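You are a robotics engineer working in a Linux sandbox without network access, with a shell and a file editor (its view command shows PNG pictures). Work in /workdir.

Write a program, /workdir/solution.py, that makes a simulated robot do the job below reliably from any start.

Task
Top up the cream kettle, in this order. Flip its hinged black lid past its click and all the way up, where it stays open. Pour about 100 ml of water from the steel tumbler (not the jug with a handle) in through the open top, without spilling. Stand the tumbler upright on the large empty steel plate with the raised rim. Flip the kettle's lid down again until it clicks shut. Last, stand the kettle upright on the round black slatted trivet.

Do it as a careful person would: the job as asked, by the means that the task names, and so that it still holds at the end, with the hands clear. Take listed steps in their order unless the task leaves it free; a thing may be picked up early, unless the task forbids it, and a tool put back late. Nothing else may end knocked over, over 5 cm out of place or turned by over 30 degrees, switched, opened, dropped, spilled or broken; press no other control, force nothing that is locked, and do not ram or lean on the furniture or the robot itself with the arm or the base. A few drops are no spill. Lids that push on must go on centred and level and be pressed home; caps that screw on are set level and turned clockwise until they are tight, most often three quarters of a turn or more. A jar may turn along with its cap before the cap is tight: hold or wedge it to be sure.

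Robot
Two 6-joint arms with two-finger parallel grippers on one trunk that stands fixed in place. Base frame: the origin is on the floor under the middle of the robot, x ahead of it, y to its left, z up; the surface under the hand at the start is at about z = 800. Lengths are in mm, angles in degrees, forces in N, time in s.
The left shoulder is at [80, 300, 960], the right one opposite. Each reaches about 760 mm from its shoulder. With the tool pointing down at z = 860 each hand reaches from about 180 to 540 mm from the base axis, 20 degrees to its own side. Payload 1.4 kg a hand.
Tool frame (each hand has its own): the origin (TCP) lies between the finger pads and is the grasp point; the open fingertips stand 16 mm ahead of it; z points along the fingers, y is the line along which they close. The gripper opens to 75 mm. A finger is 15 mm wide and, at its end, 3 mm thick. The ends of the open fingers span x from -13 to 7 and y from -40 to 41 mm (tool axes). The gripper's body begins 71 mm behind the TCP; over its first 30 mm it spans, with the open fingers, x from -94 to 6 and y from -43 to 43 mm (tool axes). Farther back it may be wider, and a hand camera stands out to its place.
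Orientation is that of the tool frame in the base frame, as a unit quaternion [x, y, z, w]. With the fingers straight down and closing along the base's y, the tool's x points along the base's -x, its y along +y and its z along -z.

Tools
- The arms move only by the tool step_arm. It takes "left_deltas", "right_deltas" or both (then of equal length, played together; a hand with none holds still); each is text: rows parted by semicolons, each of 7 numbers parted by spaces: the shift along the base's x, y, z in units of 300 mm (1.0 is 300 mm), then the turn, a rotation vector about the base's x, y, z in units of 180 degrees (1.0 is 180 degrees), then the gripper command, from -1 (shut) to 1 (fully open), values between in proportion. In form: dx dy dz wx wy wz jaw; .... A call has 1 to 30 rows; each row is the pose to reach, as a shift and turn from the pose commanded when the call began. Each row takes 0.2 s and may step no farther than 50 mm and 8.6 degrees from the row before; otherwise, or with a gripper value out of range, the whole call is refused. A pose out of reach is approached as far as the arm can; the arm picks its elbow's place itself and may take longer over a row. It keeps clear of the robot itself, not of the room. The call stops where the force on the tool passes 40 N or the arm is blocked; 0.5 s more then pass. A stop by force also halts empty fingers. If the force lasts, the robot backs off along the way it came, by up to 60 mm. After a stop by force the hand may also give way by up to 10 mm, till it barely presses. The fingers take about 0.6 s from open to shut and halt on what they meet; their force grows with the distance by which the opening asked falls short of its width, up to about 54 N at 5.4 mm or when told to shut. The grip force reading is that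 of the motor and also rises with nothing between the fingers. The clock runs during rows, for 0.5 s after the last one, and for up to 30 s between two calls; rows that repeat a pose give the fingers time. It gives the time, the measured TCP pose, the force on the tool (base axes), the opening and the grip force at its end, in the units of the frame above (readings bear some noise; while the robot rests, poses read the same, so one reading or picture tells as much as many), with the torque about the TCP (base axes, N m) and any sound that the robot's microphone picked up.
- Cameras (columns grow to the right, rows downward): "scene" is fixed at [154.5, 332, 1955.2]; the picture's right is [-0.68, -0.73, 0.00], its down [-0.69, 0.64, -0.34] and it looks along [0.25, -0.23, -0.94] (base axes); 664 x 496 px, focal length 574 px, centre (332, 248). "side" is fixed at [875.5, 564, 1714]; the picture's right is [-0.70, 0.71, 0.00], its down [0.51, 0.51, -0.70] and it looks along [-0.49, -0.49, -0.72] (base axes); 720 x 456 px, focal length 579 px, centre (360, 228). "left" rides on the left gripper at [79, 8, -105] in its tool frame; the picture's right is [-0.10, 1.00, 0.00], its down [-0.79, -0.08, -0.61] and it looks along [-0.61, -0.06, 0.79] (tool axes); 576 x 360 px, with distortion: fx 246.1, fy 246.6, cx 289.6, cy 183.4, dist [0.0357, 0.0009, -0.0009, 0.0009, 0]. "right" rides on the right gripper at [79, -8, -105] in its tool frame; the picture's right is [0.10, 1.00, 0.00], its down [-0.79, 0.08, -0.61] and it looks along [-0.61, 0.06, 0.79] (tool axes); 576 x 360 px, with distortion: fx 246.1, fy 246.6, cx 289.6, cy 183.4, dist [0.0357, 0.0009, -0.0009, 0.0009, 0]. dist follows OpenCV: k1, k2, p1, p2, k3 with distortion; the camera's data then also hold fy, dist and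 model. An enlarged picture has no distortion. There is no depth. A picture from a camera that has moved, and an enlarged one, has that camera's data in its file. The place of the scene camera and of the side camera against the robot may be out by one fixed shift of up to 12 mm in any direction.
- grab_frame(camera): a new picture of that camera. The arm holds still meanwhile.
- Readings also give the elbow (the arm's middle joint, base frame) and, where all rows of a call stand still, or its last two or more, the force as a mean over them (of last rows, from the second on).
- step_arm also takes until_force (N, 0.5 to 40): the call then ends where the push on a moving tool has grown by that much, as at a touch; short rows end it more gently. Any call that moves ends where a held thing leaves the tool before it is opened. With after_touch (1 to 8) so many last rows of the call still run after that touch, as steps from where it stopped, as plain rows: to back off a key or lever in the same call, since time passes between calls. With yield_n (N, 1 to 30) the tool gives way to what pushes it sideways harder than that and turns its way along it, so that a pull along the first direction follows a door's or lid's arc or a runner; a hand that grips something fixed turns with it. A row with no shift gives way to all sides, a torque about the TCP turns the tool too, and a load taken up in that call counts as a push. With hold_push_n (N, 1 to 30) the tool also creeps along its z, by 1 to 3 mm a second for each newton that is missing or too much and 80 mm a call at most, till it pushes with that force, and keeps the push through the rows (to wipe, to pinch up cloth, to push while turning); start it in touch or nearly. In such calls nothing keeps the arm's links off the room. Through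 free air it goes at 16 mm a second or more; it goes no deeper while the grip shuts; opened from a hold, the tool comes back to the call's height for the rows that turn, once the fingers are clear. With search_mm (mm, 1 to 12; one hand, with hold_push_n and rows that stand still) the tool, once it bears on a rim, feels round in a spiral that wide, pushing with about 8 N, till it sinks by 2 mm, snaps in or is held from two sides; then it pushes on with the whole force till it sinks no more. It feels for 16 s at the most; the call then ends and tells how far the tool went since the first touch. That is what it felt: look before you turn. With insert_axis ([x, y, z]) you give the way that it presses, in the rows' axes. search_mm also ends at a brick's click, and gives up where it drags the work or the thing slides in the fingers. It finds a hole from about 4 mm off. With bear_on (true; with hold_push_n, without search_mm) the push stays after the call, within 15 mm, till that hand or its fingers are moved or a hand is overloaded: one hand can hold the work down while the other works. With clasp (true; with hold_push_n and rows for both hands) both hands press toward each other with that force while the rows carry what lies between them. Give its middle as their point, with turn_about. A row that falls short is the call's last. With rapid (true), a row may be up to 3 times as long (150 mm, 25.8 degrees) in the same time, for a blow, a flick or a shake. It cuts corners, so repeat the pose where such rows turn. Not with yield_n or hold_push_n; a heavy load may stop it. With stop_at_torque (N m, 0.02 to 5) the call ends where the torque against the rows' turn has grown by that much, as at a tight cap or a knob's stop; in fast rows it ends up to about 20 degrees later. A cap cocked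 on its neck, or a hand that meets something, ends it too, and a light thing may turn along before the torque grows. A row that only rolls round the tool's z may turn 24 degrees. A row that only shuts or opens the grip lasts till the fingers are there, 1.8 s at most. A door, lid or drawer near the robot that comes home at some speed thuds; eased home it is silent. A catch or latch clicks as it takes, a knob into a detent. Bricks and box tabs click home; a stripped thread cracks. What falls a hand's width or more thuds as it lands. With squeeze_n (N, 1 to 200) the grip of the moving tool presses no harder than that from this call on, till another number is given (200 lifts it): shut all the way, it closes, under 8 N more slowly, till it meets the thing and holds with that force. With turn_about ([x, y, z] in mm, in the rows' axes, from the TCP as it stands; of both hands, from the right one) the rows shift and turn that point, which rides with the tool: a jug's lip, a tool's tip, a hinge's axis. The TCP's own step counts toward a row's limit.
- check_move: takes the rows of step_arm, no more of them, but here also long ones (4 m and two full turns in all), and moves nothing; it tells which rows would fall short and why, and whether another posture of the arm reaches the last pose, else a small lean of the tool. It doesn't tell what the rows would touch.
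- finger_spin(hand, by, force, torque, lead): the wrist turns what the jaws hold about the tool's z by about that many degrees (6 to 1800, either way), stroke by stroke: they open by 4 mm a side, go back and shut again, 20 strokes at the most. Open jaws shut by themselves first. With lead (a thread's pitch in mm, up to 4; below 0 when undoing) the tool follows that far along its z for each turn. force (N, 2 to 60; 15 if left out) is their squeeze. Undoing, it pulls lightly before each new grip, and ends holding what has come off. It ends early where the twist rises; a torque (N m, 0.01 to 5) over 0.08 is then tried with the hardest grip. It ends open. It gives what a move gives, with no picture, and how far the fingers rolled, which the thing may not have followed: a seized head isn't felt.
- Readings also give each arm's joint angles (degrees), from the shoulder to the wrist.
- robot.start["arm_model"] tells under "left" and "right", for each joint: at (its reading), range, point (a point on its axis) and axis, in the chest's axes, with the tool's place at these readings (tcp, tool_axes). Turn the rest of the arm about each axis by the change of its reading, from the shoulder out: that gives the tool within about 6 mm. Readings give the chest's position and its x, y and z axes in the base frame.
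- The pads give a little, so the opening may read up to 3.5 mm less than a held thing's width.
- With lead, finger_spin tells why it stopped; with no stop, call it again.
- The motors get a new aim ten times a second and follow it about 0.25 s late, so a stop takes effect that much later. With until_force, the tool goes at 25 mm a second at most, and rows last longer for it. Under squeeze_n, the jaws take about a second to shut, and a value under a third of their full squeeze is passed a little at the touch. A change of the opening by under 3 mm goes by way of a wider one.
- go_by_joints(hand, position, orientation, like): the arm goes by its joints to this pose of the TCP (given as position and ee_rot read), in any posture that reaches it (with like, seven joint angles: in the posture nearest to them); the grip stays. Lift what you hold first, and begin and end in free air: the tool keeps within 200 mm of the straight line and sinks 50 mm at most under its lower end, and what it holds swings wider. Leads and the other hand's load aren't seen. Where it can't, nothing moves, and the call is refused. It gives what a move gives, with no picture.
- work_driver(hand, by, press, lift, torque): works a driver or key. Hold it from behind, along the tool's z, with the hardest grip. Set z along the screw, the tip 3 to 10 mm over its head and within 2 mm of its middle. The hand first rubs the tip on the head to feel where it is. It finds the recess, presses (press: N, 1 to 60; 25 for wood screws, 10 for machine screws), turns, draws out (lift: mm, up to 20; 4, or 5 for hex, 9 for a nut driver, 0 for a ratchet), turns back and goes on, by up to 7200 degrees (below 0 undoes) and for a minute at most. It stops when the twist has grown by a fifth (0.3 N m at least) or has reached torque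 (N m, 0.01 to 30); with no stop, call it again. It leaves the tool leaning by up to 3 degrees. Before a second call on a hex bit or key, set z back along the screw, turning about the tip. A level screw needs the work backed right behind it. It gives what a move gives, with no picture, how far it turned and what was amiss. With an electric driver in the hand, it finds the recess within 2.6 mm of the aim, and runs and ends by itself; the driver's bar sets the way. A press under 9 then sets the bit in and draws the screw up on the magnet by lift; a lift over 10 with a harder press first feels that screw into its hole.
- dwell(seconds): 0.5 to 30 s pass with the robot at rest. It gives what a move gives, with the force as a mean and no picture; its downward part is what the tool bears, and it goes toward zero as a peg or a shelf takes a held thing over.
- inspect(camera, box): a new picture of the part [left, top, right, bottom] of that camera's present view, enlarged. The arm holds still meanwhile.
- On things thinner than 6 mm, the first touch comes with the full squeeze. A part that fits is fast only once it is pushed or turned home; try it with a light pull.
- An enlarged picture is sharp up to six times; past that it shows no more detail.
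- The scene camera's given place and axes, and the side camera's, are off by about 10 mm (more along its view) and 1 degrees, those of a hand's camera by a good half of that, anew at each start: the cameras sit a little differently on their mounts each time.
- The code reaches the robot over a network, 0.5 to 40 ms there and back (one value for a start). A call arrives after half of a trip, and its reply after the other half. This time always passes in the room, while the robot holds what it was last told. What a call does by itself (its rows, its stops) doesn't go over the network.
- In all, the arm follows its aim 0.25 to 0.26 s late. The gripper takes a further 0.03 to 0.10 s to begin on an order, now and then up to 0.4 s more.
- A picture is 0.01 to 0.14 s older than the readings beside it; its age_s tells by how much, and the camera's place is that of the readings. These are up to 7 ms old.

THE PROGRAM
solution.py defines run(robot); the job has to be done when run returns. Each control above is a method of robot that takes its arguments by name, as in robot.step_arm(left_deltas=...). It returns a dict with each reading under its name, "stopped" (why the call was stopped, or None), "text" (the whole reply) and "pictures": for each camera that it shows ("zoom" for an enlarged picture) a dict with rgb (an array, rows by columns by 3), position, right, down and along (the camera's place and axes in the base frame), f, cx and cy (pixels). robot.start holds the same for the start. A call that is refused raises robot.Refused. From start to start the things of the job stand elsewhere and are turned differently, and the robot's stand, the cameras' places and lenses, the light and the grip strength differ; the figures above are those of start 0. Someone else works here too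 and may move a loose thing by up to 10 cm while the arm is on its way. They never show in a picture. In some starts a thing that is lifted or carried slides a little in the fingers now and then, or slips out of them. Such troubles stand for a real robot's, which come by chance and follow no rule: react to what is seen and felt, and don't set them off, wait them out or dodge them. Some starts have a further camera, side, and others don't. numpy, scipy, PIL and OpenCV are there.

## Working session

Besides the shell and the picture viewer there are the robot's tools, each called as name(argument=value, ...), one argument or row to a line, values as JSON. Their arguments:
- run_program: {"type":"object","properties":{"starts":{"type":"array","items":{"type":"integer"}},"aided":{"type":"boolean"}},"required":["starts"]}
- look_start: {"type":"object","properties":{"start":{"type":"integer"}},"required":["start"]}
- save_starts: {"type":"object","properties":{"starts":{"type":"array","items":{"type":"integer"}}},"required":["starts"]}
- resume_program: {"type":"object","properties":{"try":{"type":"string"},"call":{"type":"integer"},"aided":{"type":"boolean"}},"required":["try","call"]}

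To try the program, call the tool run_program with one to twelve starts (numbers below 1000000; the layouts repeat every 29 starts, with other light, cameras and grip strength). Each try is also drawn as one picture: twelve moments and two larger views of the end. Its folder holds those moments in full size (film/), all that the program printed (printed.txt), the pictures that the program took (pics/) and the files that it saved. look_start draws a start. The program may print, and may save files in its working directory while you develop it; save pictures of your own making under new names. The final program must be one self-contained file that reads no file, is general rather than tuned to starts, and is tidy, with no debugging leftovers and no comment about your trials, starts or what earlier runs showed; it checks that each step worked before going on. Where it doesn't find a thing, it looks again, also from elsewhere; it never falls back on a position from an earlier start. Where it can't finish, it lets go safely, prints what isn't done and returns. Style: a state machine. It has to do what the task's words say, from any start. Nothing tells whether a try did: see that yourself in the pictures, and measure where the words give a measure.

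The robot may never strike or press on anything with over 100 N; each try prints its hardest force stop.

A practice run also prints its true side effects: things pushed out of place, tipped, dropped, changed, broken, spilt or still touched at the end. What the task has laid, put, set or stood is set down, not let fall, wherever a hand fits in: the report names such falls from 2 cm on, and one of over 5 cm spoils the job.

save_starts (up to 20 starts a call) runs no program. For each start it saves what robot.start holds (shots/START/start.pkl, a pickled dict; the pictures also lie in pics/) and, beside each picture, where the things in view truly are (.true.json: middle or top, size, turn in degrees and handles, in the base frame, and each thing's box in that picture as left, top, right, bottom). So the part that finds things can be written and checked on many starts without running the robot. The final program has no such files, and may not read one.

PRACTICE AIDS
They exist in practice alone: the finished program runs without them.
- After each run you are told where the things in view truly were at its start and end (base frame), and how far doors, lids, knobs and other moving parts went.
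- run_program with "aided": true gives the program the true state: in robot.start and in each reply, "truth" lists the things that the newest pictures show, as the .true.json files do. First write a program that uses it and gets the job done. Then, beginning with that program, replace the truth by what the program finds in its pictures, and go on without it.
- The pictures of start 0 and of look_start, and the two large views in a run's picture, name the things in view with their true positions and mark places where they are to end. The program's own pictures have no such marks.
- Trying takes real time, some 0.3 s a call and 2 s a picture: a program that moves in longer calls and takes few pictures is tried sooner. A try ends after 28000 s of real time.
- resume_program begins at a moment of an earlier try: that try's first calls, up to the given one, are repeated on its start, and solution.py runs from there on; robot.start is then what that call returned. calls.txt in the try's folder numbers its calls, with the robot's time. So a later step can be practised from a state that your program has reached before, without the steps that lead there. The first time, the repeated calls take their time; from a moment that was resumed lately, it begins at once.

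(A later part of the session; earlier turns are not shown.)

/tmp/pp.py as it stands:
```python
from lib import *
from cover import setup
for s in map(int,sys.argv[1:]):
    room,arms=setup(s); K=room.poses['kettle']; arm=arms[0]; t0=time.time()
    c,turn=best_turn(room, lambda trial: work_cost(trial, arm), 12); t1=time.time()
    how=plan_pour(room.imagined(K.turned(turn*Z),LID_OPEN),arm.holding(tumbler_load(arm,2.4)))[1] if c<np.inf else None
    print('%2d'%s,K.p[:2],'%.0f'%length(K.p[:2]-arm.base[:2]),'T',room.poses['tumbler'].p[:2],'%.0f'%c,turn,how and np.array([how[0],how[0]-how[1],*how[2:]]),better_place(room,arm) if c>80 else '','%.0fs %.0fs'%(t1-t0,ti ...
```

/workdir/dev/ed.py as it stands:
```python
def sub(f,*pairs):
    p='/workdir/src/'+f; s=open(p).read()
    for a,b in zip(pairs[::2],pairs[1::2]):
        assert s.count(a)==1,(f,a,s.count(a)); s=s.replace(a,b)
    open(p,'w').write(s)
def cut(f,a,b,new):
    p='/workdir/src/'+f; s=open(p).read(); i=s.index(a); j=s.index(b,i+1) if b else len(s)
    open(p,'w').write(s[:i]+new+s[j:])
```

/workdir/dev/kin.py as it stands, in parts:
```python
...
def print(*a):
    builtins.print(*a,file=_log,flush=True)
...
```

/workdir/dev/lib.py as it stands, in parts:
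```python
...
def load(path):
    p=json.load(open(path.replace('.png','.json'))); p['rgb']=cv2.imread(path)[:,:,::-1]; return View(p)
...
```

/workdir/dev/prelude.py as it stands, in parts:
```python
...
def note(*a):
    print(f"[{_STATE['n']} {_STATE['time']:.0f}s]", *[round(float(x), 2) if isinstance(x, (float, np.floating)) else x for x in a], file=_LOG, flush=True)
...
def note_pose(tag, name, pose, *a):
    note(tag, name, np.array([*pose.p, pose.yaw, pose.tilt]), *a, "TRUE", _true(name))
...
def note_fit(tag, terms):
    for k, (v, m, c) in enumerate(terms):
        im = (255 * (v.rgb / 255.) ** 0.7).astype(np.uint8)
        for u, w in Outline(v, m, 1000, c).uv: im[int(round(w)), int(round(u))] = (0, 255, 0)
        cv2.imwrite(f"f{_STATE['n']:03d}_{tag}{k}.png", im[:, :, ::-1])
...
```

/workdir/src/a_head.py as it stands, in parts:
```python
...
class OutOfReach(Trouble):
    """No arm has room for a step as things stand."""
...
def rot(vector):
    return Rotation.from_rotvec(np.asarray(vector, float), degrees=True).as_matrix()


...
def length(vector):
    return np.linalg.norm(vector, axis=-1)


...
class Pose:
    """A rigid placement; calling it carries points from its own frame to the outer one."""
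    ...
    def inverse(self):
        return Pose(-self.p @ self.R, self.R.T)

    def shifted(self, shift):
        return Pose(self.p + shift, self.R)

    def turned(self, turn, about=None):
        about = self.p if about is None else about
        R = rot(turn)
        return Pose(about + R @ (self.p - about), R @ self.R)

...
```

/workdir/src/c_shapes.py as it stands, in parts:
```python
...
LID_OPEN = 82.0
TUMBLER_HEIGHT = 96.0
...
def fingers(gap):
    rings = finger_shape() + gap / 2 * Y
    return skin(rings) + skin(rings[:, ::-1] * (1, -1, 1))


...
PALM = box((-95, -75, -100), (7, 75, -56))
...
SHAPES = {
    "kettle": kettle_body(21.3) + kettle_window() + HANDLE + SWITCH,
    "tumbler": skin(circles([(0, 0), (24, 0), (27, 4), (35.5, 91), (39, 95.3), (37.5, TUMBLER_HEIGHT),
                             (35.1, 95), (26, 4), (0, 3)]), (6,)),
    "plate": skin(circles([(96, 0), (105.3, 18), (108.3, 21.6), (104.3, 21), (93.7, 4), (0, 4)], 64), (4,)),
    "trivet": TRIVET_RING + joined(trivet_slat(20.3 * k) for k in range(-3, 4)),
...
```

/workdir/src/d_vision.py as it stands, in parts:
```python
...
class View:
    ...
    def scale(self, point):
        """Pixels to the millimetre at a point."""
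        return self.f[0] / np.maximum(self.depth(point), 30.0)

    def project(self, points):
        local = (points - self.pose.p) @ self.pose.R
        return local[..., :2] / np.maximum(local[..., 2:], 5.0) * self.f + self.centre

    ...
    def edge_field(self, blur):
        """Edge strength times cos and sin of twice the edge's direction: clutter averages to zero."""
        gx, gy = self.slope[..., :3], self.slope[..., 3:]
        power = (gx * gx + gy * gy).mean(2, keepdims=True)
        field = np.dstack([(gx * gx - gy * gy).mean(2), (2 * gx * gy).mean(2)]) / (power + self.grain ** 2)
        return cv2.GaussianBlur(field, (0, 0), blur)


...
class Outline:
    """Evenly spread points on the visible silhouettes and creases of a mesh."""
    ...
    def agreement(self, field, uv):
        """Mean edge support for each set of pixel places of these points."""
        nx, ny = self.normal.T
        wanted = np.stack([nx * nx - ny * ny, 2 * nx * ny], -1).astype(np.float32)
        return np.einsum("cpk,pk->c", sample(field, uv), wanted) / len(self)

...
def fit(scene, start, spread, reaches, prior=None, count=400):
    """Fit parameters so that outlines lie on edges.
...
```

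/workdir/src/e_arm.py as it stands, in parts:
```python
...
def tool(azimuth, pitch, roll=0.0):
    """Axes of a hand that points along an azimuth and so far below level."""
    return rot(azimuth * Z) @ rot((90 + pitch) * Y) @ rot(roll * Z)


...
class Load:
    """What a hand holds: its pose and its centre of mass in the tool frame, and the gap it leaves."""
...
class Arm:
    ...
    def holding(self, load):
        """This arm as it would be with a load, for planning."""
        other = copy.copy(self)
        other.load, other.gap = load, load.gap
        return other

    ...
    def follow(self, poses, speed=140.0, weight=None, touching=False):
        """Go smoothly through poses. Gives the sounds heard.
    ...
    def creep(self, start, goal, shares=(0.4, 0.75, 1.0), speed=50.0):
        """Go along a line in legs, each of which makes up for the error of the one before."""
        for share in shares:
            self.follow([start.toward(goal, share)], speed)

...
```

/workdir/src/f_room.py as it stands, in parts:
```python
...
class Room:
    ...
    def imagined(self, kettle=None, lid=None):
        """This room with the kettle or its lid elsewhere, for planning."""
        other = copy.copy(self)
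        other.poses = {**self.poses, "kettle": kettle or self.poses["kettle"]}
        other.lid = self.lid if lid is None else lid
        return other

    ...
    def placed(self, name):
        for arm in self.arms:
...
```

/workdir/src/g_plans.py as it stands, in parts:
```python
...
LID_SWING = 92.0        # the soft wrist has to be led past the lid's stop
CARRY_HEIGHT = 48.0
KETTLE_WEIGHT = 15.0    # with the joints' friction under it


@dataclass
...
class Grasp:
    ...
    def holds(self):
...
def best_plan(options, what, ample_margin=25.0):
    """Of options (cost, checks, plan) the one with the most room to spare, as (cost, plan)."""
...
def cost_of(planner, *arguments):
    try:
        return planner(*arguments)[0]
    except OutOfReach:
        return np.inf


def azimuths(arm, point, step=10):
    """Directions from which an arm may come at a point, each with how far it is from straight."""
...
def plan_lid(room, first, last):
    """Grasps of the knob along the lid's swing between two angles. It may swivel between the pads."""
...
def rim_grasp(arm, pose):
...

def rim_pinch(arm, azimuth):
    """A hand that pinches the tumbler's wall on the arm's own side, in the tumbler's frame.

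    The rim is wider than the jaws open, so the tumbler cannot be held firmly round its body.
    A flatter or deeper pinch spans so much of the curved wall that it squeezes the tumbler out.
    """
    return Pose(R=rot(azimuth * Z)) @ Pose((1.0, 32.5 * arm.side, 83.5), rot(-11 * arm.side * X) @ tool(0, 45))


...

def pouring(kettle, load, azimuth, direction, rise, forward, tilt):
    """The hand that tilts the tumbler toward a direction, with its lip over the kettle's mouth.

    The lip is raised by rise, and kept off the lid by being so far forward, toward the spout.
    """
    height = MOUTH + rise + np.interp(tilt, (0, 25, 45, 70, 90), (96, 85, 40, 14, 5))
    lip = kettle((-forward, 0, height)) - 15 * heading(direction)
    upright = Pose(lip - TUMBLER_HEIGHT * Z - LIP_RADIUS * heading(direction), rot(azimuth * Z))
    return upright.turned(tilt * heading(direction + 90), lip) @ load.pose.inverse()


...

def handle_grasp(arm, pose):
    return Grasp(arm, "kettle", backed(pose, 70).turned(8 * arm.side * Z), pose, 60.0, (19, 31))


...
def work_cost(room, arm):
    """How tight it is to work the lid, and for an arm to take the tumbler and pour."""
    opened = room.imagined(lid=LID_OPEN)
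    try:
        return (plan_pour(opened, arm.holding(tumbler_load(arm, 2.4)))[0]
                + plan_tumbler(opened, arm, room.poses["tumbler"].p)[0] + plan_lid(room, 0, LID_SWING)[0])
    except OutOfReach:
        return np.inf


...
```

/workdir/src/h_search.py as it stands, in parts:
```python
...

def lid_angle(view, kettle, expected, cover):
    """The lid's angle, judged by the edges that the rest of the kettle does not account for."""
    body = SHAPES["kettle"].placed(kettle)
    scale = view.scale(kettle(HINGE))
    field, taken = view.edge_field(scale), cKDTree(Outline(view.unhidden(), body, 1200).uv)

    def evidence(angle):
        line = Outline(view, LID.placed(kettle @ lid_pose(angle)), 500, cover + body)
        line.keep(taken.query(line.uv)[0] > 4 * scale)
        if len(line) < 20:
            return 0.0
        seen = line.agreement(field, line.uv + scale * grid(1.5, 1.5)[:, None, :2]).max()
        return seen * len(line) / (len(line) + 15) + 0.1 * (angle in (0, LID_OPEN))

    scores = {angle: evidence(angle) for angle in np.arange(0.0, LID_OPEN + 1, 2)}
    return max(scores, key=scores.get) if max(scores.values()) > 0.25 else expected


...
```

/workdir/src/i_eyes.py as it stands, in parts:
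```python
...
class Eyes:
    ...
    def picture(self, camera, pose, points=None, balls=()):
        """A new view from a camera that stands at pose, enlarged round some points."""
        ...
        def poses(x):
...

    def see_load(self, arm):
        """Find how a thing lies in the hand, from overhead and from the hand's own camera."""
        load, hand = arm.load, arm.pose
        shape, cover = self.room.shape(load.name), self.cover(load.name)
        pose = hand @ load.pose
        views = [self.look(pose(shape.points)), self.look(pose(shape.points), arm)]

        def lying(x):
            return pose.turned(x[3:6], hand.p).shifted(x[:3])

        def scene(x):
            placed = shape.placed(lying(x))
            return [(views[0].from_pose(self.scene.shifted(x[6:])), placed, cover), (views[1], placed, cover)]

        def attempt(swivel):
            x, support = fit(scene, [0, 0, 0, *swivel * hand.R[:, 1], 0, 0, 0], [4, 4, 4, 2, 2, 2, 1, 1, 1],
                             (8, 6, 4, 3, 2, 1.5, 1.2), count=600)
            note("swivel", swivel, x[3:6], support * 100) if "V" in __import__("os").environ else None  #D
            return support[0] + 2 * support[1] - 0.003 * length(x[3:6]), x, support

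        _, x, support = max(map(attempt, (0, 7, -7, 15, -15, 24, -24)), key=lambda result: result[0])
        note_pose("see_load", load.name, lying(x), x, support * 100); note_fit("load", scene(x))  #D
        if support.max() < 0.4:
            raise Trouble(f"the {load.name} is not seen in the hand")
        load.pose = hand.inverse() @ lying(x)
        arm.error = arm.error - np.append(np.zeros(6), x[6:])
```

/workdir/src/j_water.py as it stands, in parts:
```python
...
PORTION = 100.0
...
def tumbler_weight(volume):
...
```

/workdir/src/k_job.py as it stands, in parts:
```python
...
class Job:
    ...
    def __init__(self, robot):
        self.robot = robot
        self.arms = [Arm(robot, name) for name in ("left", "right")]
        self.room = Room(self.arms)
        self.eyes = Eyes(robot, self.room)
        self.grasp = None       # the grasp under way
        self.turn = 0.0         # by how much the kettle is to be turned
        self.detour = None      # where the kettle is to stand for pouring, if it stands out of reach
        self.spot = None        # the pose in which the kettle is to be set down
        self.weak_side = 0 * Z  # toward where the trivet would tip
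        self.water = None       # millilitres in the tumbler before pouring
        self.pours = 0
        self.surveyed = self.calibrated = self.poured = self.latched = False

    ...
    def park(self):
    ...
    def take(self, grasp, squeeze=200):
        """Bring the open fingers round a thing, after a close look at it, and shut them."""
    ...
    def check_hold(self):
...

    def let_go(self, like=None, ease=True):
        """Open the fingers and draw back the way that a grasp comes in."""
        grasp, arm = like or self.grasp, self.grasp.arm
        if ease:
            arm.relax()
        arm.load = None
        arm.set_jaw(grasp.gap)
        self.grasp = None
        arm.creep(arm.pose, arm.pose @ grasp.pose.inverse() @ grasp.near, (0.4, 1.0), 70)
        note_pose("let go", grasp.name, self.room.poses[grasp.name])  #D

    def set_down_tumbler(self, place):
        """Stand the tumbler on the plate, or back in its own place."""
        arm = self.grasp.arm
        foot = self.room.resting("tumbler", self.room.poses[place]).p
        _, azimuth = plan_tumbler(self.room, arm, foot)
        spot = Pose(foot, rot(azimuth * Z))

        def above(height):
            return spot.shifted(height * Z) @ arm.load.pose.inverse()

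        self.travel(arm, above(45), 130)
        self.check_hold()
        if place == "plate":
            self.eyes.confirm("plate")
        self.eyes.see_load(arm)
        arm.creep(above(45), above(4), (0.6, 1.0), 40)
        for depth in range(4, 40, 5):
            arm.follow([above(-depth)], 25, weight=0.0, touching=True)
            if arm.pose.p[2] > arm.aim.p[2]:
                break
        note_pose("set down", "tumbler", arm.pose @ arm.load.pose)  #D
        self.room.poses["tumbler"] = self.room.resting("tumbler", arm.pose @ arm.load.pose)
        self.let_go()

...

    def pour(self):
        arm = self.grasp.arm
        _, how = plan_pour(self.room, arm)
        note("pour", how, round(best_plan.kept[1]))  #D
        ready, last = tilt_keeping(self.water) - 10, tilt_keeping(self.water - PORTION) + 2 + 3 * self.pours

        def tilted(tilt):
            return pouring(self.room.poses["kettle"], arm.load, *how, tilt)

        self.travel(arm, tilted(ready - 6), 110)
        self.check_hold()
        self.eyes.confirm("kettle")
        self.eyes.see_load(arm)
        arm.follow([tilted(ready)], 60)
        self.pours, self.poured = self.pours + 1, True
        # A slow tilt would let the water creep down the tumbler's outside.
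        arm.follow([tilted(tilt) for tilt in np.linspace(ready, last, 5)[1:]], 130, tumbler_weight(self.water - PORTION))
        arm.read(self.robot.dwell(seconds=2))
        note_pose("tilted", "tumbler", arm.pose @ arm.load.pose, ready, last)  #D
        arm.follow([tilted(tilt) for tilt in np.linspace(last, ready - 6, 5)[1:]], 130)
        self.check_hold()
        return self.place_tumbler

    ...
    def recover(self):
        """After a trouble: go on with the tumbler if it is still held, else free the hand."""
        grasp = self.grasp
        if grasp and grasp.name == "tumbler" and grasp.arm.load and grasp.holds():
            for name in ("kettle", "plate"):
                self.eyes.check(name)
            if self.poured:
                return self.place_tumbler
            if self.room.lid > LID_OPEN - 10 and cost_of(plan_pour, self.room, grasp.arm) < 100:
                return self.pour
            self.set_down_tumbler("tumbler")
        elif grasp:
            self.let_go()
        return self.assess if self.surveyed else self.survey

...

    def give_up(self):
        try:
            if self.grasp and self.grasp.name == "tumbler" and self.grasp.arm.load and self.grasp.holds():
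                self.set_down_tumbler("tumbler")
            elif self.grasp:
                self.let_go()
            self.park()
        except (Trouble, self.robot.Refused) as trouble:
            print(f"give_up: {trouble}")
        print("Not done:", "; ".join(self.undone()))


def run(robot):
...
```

View /tmp/a.png

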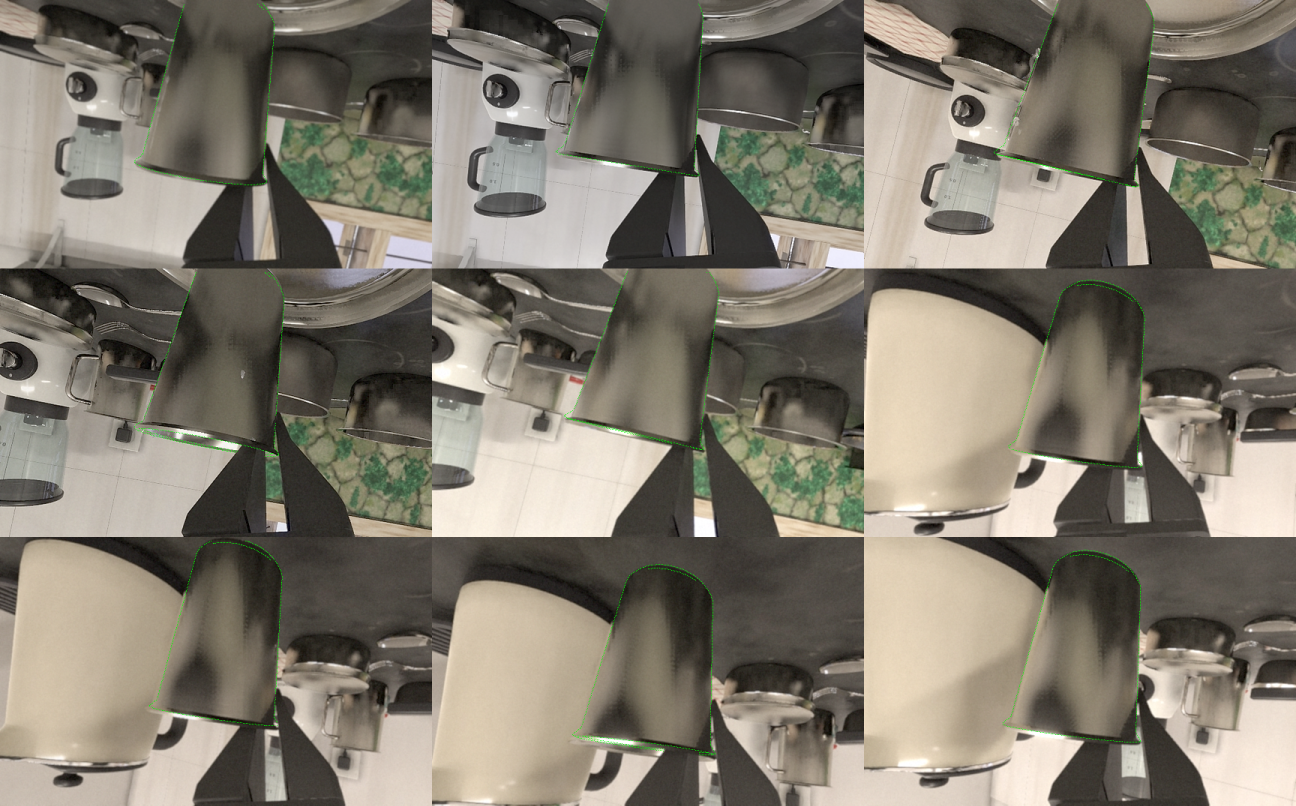

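```bash
cd /workdir/dev && ./py - <<'E'
from ed import *
cut('g_plans.py','def rim_pinch','def pouring','''def rim_pinch(arm, azimuth, pitch):
    """A hand that pinches the tumbler's wall on the arm's own side, in the tumbler's frame.

    The rim is wider than the jaws open, so the tumbler cannot be held firmly round its body.
    The flatter and deeper the pinch, the more it squeezes the curved wall out of the fingers.
    """
    height, roll = 104.0 - 0.46 * pitch, 22.0 - 0.25 * pitch
    return Pose(R=rot(azimuth * Z)) @ Pose((1.0, 33.0 * arm.side, height), rot(-roll * arm.side * X) @ tool(0, pitch))


def tumbler_load(arm, pitch, weight=0.0):
    held = rim_pinch(arm, 0, pitch).shifted(2 * Z).inverse()
    return Load("tumbler", held, held(38 * Z), 9.0, weight)


def plan_tumbler(room, arm, foot, pitch):
    """The azimuth from which an arm takes the tumbler from a place, or sets it down there."""
    def options():
        for azimuth, aside in azimuths(arm, foot, 8):
            grasp = rim_grasp(arm, rim_pinch(arm, azimuth, pitch).shifted(foot))
            checks = grasp.checks(room, 30, ("tumbler", "plate", "counter"))
            yield 0.1 * aside + 0.3 * max(abs(azimuth) - 40, 0), checks, azimuth

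    return best_plan(options(), "reach the tumbler's place")


''')
sub('g_plans.py','''KETTLE_WEIGHT = 15.0    # with the joints' friction under it
''','''KETTLE_WEIGHT = 15.0    # with the joints' friction under it
PINCH_COSTS = {45: 0.0, 39: 35.0, 33: 90.0}     # by pitch: a flat pinch reaches farther but holds worse
''','''def handle_grasp(''','''def plan_pinch(room, arm, to_pour=True):
    """The pitch of the pinch with which an arm takes the tumbler, pours and reaches the plate, as (cost, pitch)."""
    least, best = np.inf, None
    for pitch, cost in PINCH_COSTS.items():
        steps = [(plan_pour, room, arm.holding(tumbler_load(arm, pitch, 2.4)))] * to_pour
        steps += [(plan_tumbler, room, arm, room.poses[name].p, pitch) for name in ("tumbler", "plate")]
        for step in steps:
            if cost < least:
                cost += cost_of(*step)
        if cost < least:
            least, best = cost, pitch
    if best is None:
        raise OutOfReach("no way was found to handle the tumbler")
    return least, best


def handle_grasp(''')
cut('g_plans.py','    opened = room.imagined(lid=LID_OPEN)','    except OutOfReach','''    try:
        return plan_pinch(room.imagined(lid=LID_OPEN), arm)[0] + plan_lid(room, 0, LID_SWING)[0]
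''')
cut('i_eyes.py','    def see_load',None,'''    def see_tumbler(self, arm, pinched):
        """Find how the tumbler lies in the hand. Tells by how many mm or degrees it has slid from a fresh pinch."""
        pose, slide, support = fit_pinched(self.picture(arm.name, arm.mount), pinched, fingers(arm.gap) + PALM)
        note_pose("see_load", "tumbler", arm.pose @ pose, "slide", slide, "sup", support, "gap", arm.gap)  #D
        if support < self.SURE:
            return np.inf
        arm.load.pose = pose
        return slide


''')
sub('h_search.py','''def lid_angle(''','''def fit_pinched(view, pose, cover):
    """The pose of a tumbler that may have slid, swivelled or sagged in a pinch, how far it has, and the support."""
    shape, along, up = SHAPES["tumbler"], pose.R[:, 0], pose.R[:, 2]
    field = view.edge_field(1.2 * view.scale(pose(TUMBLER_HEIGHT / 2 * Z)))
    shifts = np.array([a * along - b * up for a, b in product(range(-6, 10, 3), np.arange(-6, 20, 1.5))]) * (1, 0, 1)

    def lying(x):
        return pose.turned(x[3] * along, 0 * Z).turned(x[4] * Y, 0 * Z).shifted(x[:3])

    def guess(turns):
        line = Outline(view, shape.placed(lying([0, 0, 0, *turns])), 300, cover)
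        scores = line.agreement(field, view.project(line.points + shifts[:, None]))
        scores -= 0.002 * np.hypot(length(shifts), length(turns))
        return scores.max(), [*shifts[scores.argmax()], *turns]

    guesses = sorted(map(guess, product(range(-6, 10, 3), range(-20, 17, 4))), reverse=True)[:4]
    fits = [fit(lambda x: [(view, shape.placed(lying(x)), cover)], x, (5, 2, 5, 3, 5), (4, 3, 2, 1.5, 1.2), count=600)
            for _, x in guesses]
    x, support = max(fits, key=lambda one: one[1][0] - 0.002 * length(one[0]))
    note("pinched", x); note_fit("load", [(view, shape.placed(lying(x)), cover)])  #D
    return lying(x), max(-x[:3] @ up, length(x[3:])), support[0]


def lid_angle(''')
sub('k_job.py','''        self.water = None  ''','''        self.pitch = None       # that of the pinch on the tumbler
        self.water = None  ''','        self.pours = 0\n','        self.pours = self.regrips = 0\n',
'''    def let_go(''','''    def see_tumbler(self):
        arm = self.grasp.arm
        return self.eyes.see_tumbler(arm, tumbler_load(arm, self.pitch).pose)

    def holds_tumbler(self):
        return self.grasp and self.grasp.name == "tumbler" and self.grasp.arm.load and self.grasp.holds()

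    def let_go(''',
'''        _, azimuth = plan_tumbler(self.room, arm, foot)
        spot''','''        _, azimuth = plan_tumbler(self.room, arm, foot, self.pitch)
        spot''',
'''        self.eyes.see_load(arm)
        arm.creep(above''','''        self.see_tumbler()
        arm.creep(above''',
'''        self.eyes.see_load(arm)
        arm.follow([tilted(ready)], 60)''','''        if self.see_tumbler() == np.inf:
            return self.regrip
        arm.follow([tilted(ready)], 60)''',
'''        if grasp and grasp.name == "tumbler" and grasp.arm.load and grasp.holds():''','''        if self.holds_tumbler():''',
'''            self.set_down_tumbler("tumbler")
        elif grasp:
''','''            return self.regrip
        if grasp:
''')
cut('k_job.py','''        _, azimuth = plan_tumbler(self.room, arm, foot)
        self.take(''','    def pour(self)','''        _, self.pitch = plan_pinch(self.room, arm, not self.poured)
        _, azimuth = plan_tumbler(self.room, arm, foot, self.pitch)
        note("pitch", self.pitch)  #D
        self.take(rim_grasp(arm, rim_pinch(arm, azimuth, self.pitch).shifted(foot)), squeeze=30)
        arm.load = tumbler_load(arm, self.pitch)
        arm.follow([self.grasp.pose.shifted(45 * Z)], 45, weight=tumbler_weight(self.water - PORTION * self.poured))
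        self.check_hold()
        if self.see_tumbler() > 9 + 3 * self.regrips:
            return self.regrip
        return self.place_tumbler if self.poured else self.pour

    def regrip(self):
        self.regrips += 1
        self.set_down_tumbler("tumbler")
        return self.assess

''')
cut('k_job.py','    def give_up','        print("Not done','''    def give_up(self):
        for _ in range(3):
            try:
                if self.holds_tumbler():
                    self.set_down_tumbler("tumbler")
                elif self.grasp:
                    self.let_go()
                self.park()
                break
            except (Trouble, self.robot.Refused) as trouble:
                print(f"give_up: {trouble}")
''')
E
grep -n "ready - 6" ../src/k_job.py; sed -i 's/ready - 6/ready - 3/' ../src/k_job.py
(./py /tmp/pp.py 1 5 27 > /tmp/p1.txt & ./py /tmp/pp.py 10 20 0 > /tmp/p2.txt; wait); cat /tmp/p1.txt /tmp/p2.txt | sed -E 's/np.float64|array//g; s/ +/ /g'; cd ..; dev/build.sh
```

```text
288:        self.travel(arm, tilted(ready - 6), 110)
299:        arm.follow([tilted(tilt) for tilt in np.linspace(last, ready - 6, 5)[1:]], 130)
 1 [620.2 -80.9] 677 T [572. 65.] 120 0 [-34.2 105. 22. 5. ] ((120.19408135633165), ([620.2, -80.9, 800. ])) 9s 4s
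 5 [ 551.1 -128.1] 652 T [496. 65.] 81 96 [-41.1 105. 22. 5. ] ((15.490942603732513), ([551.1, -78.1, 800. ])) 17s 18s
27 [ 531.2 -105.3] 622 T [516. 119.] 48 192 [-40.7 105. 22. 5. ] 24s 0s
10 [620.2 -30.9] 651 T [495. 165.] 63 0 [-30.6 105. 22. 5. ] 16s 0s
20 [ 571.7 -157.2] 686 T [655. 63.] 158 180 [-31.8 105. 22. 5. ] ((56.56537499819617), ([ 571.7, -107.2, 800. ])) 11s 17s
 0 [508.2 -29.3] 556 T [428. 131.] 33 84 [-36.3 105. 22. 5. ] 22s 0s
1956 solution.py
```

```bash
cd /workdir; ls; wc -l src/*; cat dev/build.sh; cat dev/lg
```

```text
dev
pics
runs
shots
solution.py
src
start0
  117 src/a_head.py
   90 src/b_mesh.py
   91 src/c_shapes.py
  208 src/d_vision.py
  213 src/e_arm.py
  106 src/f_room.py
  283 src/g_plans.py
  149 src/h_search.py
  210 src/i_eyes.py
   42 src/j_water.py
  397 src/k_job.py
 1906 total
#!/bin/bash
# build.sh          : practice build with logging
# build.sh final    : the tidy program
# build.sh FILE     : practice build with FILE's run()
cd /workdir
if [ "$1" = final ]; then cat src/*.py | grep -v '#D$' > solution.py
else cat src/*.py $1 dev/prelude.py > solution.py; fi
python3 -m py_compile solution.py && rm -rf __pycache__ && wc -l solution.py
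#!/bin/bash
# lg RUN [pattern] [width]: the log without moves; RUN is a prefix (024) or an exact folder (024_start1)
ds=/workdir/runs/$1; [ -d $ds ] || ds=$(ls -d /workdir/runs/$1*)
for d in $ds; do echo "## $(basename $d)"; grep -vE "   mv " $d/log.txt | grep -E "${2:-.}" | sed -E 's/ +/ /g' | cut -c1-${3:-170}; grep -A30 Traceback $d/printed.txt | tail -6; done
```

```bash
cd /workdir; cat src/k_job.py
```

```text
# ---------------------------------------------------------------- the job

class Job:
    """A state machine: each state is a method that does one step, checks it and gives the next state.

    After each step the hands are parked, and assess looks at how things stand and picks the next one.
    """

    MOST_TROUBLES = 10
    MOST_STATES = 90

    def __init__(self, robot):
        self.robot = robot
        self.arms = [Arm(robot, name) for name in ("left", "right")]
        self.room = Room(self.arms)
        self.eyes = Eyes(robot, self.room)
        self.grasp = None       # the grasp under way
        self.turn = 0.0         # by how much the kettle is to be turned
        self.detour = None      # where the kettle is to stand for pouring, if it stands out of reach
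        self.spot = None        # the pose in which the kettle is to be set down
        self.weak_side = 0 * Z  # toward where the trivet would tip
        self.pitch = None       # that of the pinch on the tumbler
        self.water = None       # millilitres in the tumbler before pouring
        self.pours = self.regrips = 0
        self.surveyed = self.calibrated = self.poured = self.latched = False

    def run(self):
        state, troubles = self.survey, 0
        for _ in range(self.MOST_STATES):
            note("=====", state.__name__)  #D
            try:
                state = state()
            except (Trouble, self.robot.Refused) as trouble:
                print(f"{state.__name__}: {trouble}")
                note("TROUBLE", trouble)  #D
                troubles += 1
                state = self.recover
            if state is None:
                return
            if troubles > self.MOST_TROUBLES:
                break
        self.give_up()

    # ---- moves that the states share

    @property
    def pourer(self):
        return min(self.arms, key=lambda arm: length(self.room.poses["plate"].p - arm.base))

    def travel(self, arm, goal, speed=180.0):
        arm.follow(self.room.route(arm, goal), speed)

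    def park(self):
        for arm in self.arms:
            if span(arm.pose, arm.park) > 60:
                self.travel(arm, arm.park)
            arm.error = arm.offsets

    def lookouts(self, arm, point):
        """Take an arm to each of some poses from which its camera sees a point."""
        for aside, pitch, roll in ((-30, 46, 45), (0, 62, 0), (22, 50, -45)):
            azimuth = bearing(point - arm.base) + aside * arm.side
            pose = Pose(point - 240 * heading(azimuth) + 260 * Z, tool(azimuth, pitch, roll * arm.side))
            if arm.margin(pose) > 3 and self.room.clearance(arm, pose) > 25:
                self.travel(arm, pose)
                yield pose

    def locate(self, name):
        """Find a thing from overhead, or failing that with the hands' cameras."""
        if self.eyes.check(name):
            return
        for arm in self.arms:
            middle = np.array([540.0, 150.0 * arm.side, COUNTER + 110])
            found = any(self.eyes.find(name) or self.eyes.find(name, arm) for _ in self.lookouts(arm, middle))
            self.park()
            if found:
                return
        raise Trouble(f"the {name} is not found standing anywhere")

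    def take(self, grasp, squeeze=200):
        """Bring the open fingers round a thing, after a close look at it, and shut them."""
        arm = grasp.arm
        note("plan", best_plan.kept[0], arm.name, round(best_plan.kept[1]), "margin", round(min(c.margin() for c in best_plan.kept[2])), "clear", round(min(c.clearance() for c in best_plan.kept[2])))  #D
        arm.jaw = 75.0
        self.travel(arm, grasp.near)
        self.eyes.confirm(grasp.name)
        self.eyes.sight(arm, grasp.name)
        arm.jaw = grasp.gap
        arm.follow([grasp.near], 50)
        self.grasp = grasp
        arm.creep(grasp.near, grasp.pose)
        arm.settle(grasp.pose, 3.0, 1)
        note_pose("at", grasp.name, self.room.poses[grasp.name])  #D
        if length(arm.pose.p - grasp.pose.p) > 8:
            raise Trouble(f"the fingers did not get round the {grasp.name}")
        arm.set_jaw(0, squeeze)
        note_pose("gripped", grasp.name, self.room.poses[grasp.name])  #D
        self.check_hold()

    def check_hold(self):
        if not self.grasp.holds():
            raise Trouble(f"the {self.grasp.name} is not between the fingers")

    def see_tumbler(self):
        arm = self.grasp.arm
        return self.eyes.see_tumbler(arm, tumbler_load(arm, self.pitch).pose)

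    def holds_tumbler(self):
        return self.grasp and self.grasp.name == "tumbler" and self.grasp.arm.load and self.grasp.holds()

    def let_go(self, like=None, ease=True):
        """Open the fingers and draw back the way that a grasp comes in."""
        grasp, arm = like or self.grasp, self.grasp.arm
        if ease:
            arm.relax()
        arm.load = None
        arm.set_jaw(grasp.gap)
        self.grasp = None
        arm.creep(arm.pose, arm.pose @ grasp.pose.inverse() @ grasp.near, (0.4, 1.0), 70)
        note_pose("let go", grasp.name, self.room.poses[grasp.name])  #D

    def set_down_tumbler(self, place):
        """Stand the tumbler on the plate, or back in its own place."""
        arm = self.grasp.arm
        foot = self.room.resting("tumbler", self.room.poses[place]).p
        _, azimuth = plan_tumbler(self.room, arm, foot, self.pitch)
        spot = Pose(foot, rot(azimuth * Z))

        def above(height):
            return spot.shifted(height * Z) @ arm.load.pose.inverse()

        self.travel(arm, above(45), 130)
        self.check_hold()
        if place == "plate":
            self.eyes.confirm("plate")
        self.see_tumbler()
        arm.creep(above(45), above(4), (0.6, 1.0), 40)
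        for depth in range(4, 40, 5):
            arm.follow([above(-depth)], 25, weight=0.0, touching=True)
            if arm.pose.p[2] > arm.aim.p[2]:
                break
        note_pose("set down", "tumbler", arm.pose @ arm.load.pose)  #D
        self.room.poses["tumbler"] = self.room.resting("tumbler", arm.pose @ arm.load.pose)
        self.let_go()

    def toward_carry(self, foot):
        """The state that comes next in bringing the kettle to a place."""
        cost, self.turn = best_turn(self.room, lambda room: cost_of(plan_carry, room, foot), 6)
        note("carry cost", cost, "turn", self.turn)  #D
        if cost == np.inf:
            raise OutOfReach("no way was found to carry the kettle")
        return self.turn_kettle if self.turn else self.take_kettle

    def toward_pour(self):
        """The state that comes next in getting ready to pour."""
        room, arm = self.room, self.pourer
        if room.lid > 10:
            if work_cost(room, arm) == np.inf:
                return self.shut_lid
            return self.take_tumbler if room.lid > LID_OPEN - 4 else self.open_lid
        if self.detour is None:
            cost, self.turn = best_turn(room, lambda trial: work_cost(trial, arm), 12)
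            other_cost, place = better_place(room, arm) if cost > 80 else (np.inf, None)
            note("work cost", cost, "turn", self.turn, other_cost, place)  #D
            if min(cost, other_cost) == np.inf:
                raise OutOfReach("no way was found to pour into the kettle")
            if cost <= other_cost + 70:
                return self.turn_kettle if self.turn else self.open_lid
            self.detour = place
        return self.toward_carry(self.detour)

    def kettle_goal(self):
        return self.room.poses["trivet"](TRIVET_TOP * Z) if self.detour is None else self.detour

    def balanced(self, spot):
        """A place on the trivet, shifted so that the kettle's weight rests on feet that stand on the counter."""
        handle = spot.R[:, 0]
        return spot.shifted(-9 * self.weak_side - CENTRE_OF_MASS[0] * np.clip(self.weak_side @ handle, 0.3, 1) * handle)

    def undone(self):
        """The parts of the job that are still to do."""
        steps = {"pour the water into the kettle": self.poured,
                 "stand the tumbler on the plate": self.room.bears("plate", 45),
                 "shut the lid": self.latched and self.room.lid < 10,
                 "stand the kettle on the trivet": self.room.bears("trivet", 45) and self.room.poses["kettle"].tilt < UPRIGHT}
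        return [step for step, done in steps.items() if not done]

    # ---- states

    def survey(self):
        for arm in self.arms:
            if arm.mount is None:
                arm.follow([Pose((*arm.pose.p[:2], max(arm.pose.p[2], COUNTER + 195)), arm.pose.R), arm.park], 180)
        for arm in self.arms:
            self.eyes.calibrate_mount(arm)
        self.eyes.survey()
        for name in SHAPES.keys() - self.room.poses.keys():
            self.locate(name)
        self.surveyed = True
        return self.calibrate

    def calibrate(self):
        for arm in self.arms:
            sightings = []
            for _ in self.lookouts(arm, self.room.poses["kettle"].p):
                pose, support = self.eyes.camera_pose(arm, self.eyes.look(arm=arm))
                if support > self.eyes.SURE:
                    sightings.append((arm.q, pose))
            self.park()
            self.eyes.confirm("kettle")
            if not sightings:
                raise Trouble(f"the {arm.name} hand's camera does not show the things clearly")
            self.eyes.calibrate_joints(arm, sightings)
        self.calibrated = True
        return self.assess

    def assess(self):
        self.park()
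        for name in SHAPES:
            self.locate(name)
        if not self.calibrated:
            return self.calibrate
        if not self.poured:
            return self.toward_pour()
        if not self.room.bears("plate", 45):
            return self.take_tumbler
        if not self.latched or self.room.lid > 10:
            return self.shut_lid
        if not self.undone():
            return self.finish
        kettle = self.room.poses["kettle"]
        if not self.room.bears("trivet"):
            self.weak_side = self.eyes.weak_side()
        elif kettle.tilt > UPRIGHT and length((kettle.p - self.balanced(Pose(self.kettle_goal(), kettle.R)).p)[:2]) < 9:
            self.weak_side = self.weak_side + heading(bearing(kettle.R[:, 2]))
        note("weak side", self.weak_side)  #D
        return self.toward_carry(self.kettle_goal())

    def turn_kettle(self):
        _, way = plan_turn(self.room, self.turn)
        self.take(way[0])
        arm = way[0].arm
        arm.follow([grasp.pose for grasp in way[1:]], 130)
        self.room.poses["kettle"] = self.room.resting("kettle", arm.pose @ way[0].pose.inverse() @ self.room.poses["kettle"])
        self.let_go()
        return self.assess

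    def open_lid(self):
        _, way = plan_lid(self.room, self.room.lid if self.room.lid > 6 else 0.0, LID_SWING)
        self.take(way[0], squeeze=12)
        self.room.lid, self.latched = LID_OPEN, False
        way[0].arm.follow([grasp.pose for grasp in way[1:]], 85)
        note_pose("swung", "kettle", self.room.poses["kettle"])  #D
        self.let_go(way[-1], ease=False)
        return self.assess

    def take_tumbler(self):
        arm, foot = self.pourer, self.room.poses["tumbler"].p
        if not self.pours:
            self.water = self.eyes.water(0.88) or self.water or self.eyes.water(0.6)
        if self.water is None:
            raise Trouble("the water in the tumbler does not show")
        _, self.pitch = plan_pinch(self.room, arm, not self.poured)
        _, azimuth = plan_tumbler(self.room, arm, foot, self.pitch)
        note("pitch", self.pitch)  #D
        self.take(rim_grasp(arm, rim_pinch(arm, azimuth, self.pitch).shifted(foot)), squeeze=30)
        arm.load = tumbler_load(arm, self.pitch)
        arm.follow([self.grasp.pose.shifted(45 * Z)], 45, weight=tumbler_weight(self.water - PORTION * self.poured))
        self.check_hold()
        if self.see_tumbler() > 9 + 3 * self.regrips:
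            return self.regrip
        return self.place_tumbler if self.poured else self.pour

    def regrip(self):
        self.regrips += 1
        self.set_down_tumbler("tumbler")
        return self.assess

    def pour(self):
        arm = self.grasp.arm
        _, how = plan_pour(self.room, arm)
        note("pour", how, round(best_plan.kept[1]))  #D
        ready, last = tilt_keeping(self.water) - 10, tilt_keeping(self.water - PORTION) + 2 + 3 * self.pours

        def tilted(tilt):
            return pouring(self.room.poses["kettle"], arm.load, *how, tilt)

        self.travel(arm, tilted(ready - 3), 110)
        self.check_hold()
        self.eyes.confirm("kettle")
        if self.see_tumbler() == np.inf:
            return self.regrip
        arm.follow([tilted(ready)], 60)
        self.pours, self.poured = self.pours + 1, True
        # A slow tilt would let the water creep down the tumbler's outside.
        arm.follow([tilted(tilt) for tilt in np.linspace(ready, last, 5)[1:]], 130, tumbler_weight(self.water - PORTION))
        arm.read(self.robot.dwell(seconds=2))
        note_pose("tilted", "tumbler", arm.pose @ arm.load.pose, ready, last)  #D
        arm.follow([tilted(tilt) for tilt in np.linspace(last, ready - 3, 5)[1:]], 130)
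        self.check_hold()
        return self.place_tumbler

    def place_tumbler(self):
        self.set_down_tumbler("plate")
        return self.check_pour

    def check_pour(self):
        self.park()
        self.locate("tumbler")
        left = self.eyes.water(0.88)
        self.poured = left is None or self.water - left > 0.75 * PORTION or self.pours > 2
        return self.assess

    def shut_lid(self):
        _, way = plan_lid(self.room, self.room.lid, 0.0)
        self.take(way[0], squeeze=12)
        arm, self.room.lid = way[0].arm, 0.0
        sounds = arm.follow([grasp.pose for grasp in way[1:]], 85)
        for depth in (10, 25, 45):
            sounds += arm.follow([way[-1].pose.shifted(-depth * Z)], 40, touching=True)
            if "click" in sounds:
                break
        note_pose("shut", "kettle", self.room.poses["kettle"], sounds)  #D
        self.latched = "click" in sounds or arm.pose.p[2] - way[-1].pose.p[2] < 2 and self.grasp.holds()
        self.let_go(way[-1])
        return self.assess

    def take_kettle(self):
        _, (grasp, self.spot) = plan_carry(self.room, self.kettle_goal())
        self.take(grasp)
        self.eyes.check("kettle")
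        return self.carry_kettle

    def carry_kettle(self):
        """The arm sags so far under the kettle that it cannot pause in the air, so each hop is one move."""
        arm, room = self.grasp.arm, self.room
        for _ in range(3):
            if not self.eyes.check("trivet"):
                raise Trouble("the trivet does not show")
            here, there = room.poses["kettle"], Pose(self.kettle_goal(), self.spot.R)
            there = self.balanced(there) if self.detour is None else there
            miss = length((there.p - here.p)[:2])
            note("miss", there.p - here.p)  #D
            if miss < (6 if self.detour is None else 20) and here.tilt < UPRIGHT:
                break
            grip = here.inverse() @ arm.pose
            arm.load = kettle_load(grip.inverse(), 0.0)
            if arm.margin(raised(there) @ grip) < 2:
                raise OutOfReach("the trivet is out of reach with this grip")
            arm.relax()
            arm.follow([arm.aim], weight=5.0, touching=True)
            arm.send(arm.leg([raised(room.resting("kettle", here)) @ grip], 8, KETTLE_WEIGHT)
                     + arm.leg([raised(there) @ grip], min(int(miss / 20) + 4, 11), KETTLE_WEIGHT)
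                     + arm.leg([there @ grip], 11, 3.0))
            room.poses["kettle"] = there
            note_pose("hop", "kettle", arm.pose @ arm.load.pose, "gap", arm.gap)  #D
            self.check_hold()
            if not self.eyes.check("kettle"):
                raise Trouble("the kettle does not show")
        self.detour = None
        self.let_go()
        return self.assess

    def recover(self):
        """After a trouble: go on with the tumbler if it is still held, else free the hand."""
        grasp = self.grasp
        if self.holds_tumbler():
            for name in ("kettle", "plate"):
                self.eyes.check(name)
            if self.poured:
                return self.place_tumbler
            if self.room.lid > LID_OPEN - 10 and cost_of(plan_pour, self.room, grasp.arm) < 100:
                return self.pour
            return self.regrip
        if grasp:
            self.let_go()
        return self.assess if self.surveyed else self.survey

    def finish(self):
        print("The kettle is topped up and stands on the trivet; the tumbler stands on the plate.")

    def give_up(self):
        for _ in range(3):
            try:
                if self.holds_tumbler():
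                    self.set_down_tumbler("tumbler")
                elif self.grasp:
                    self.let_go()
                self.park()
                break
            except (Trouble, self.robot.Refused) as trouble:
                print(f"give_up: {trouble}")
        print("Not done:", "; ".join(self.undone()))


def run(robot):
    Job(robot).run()
```

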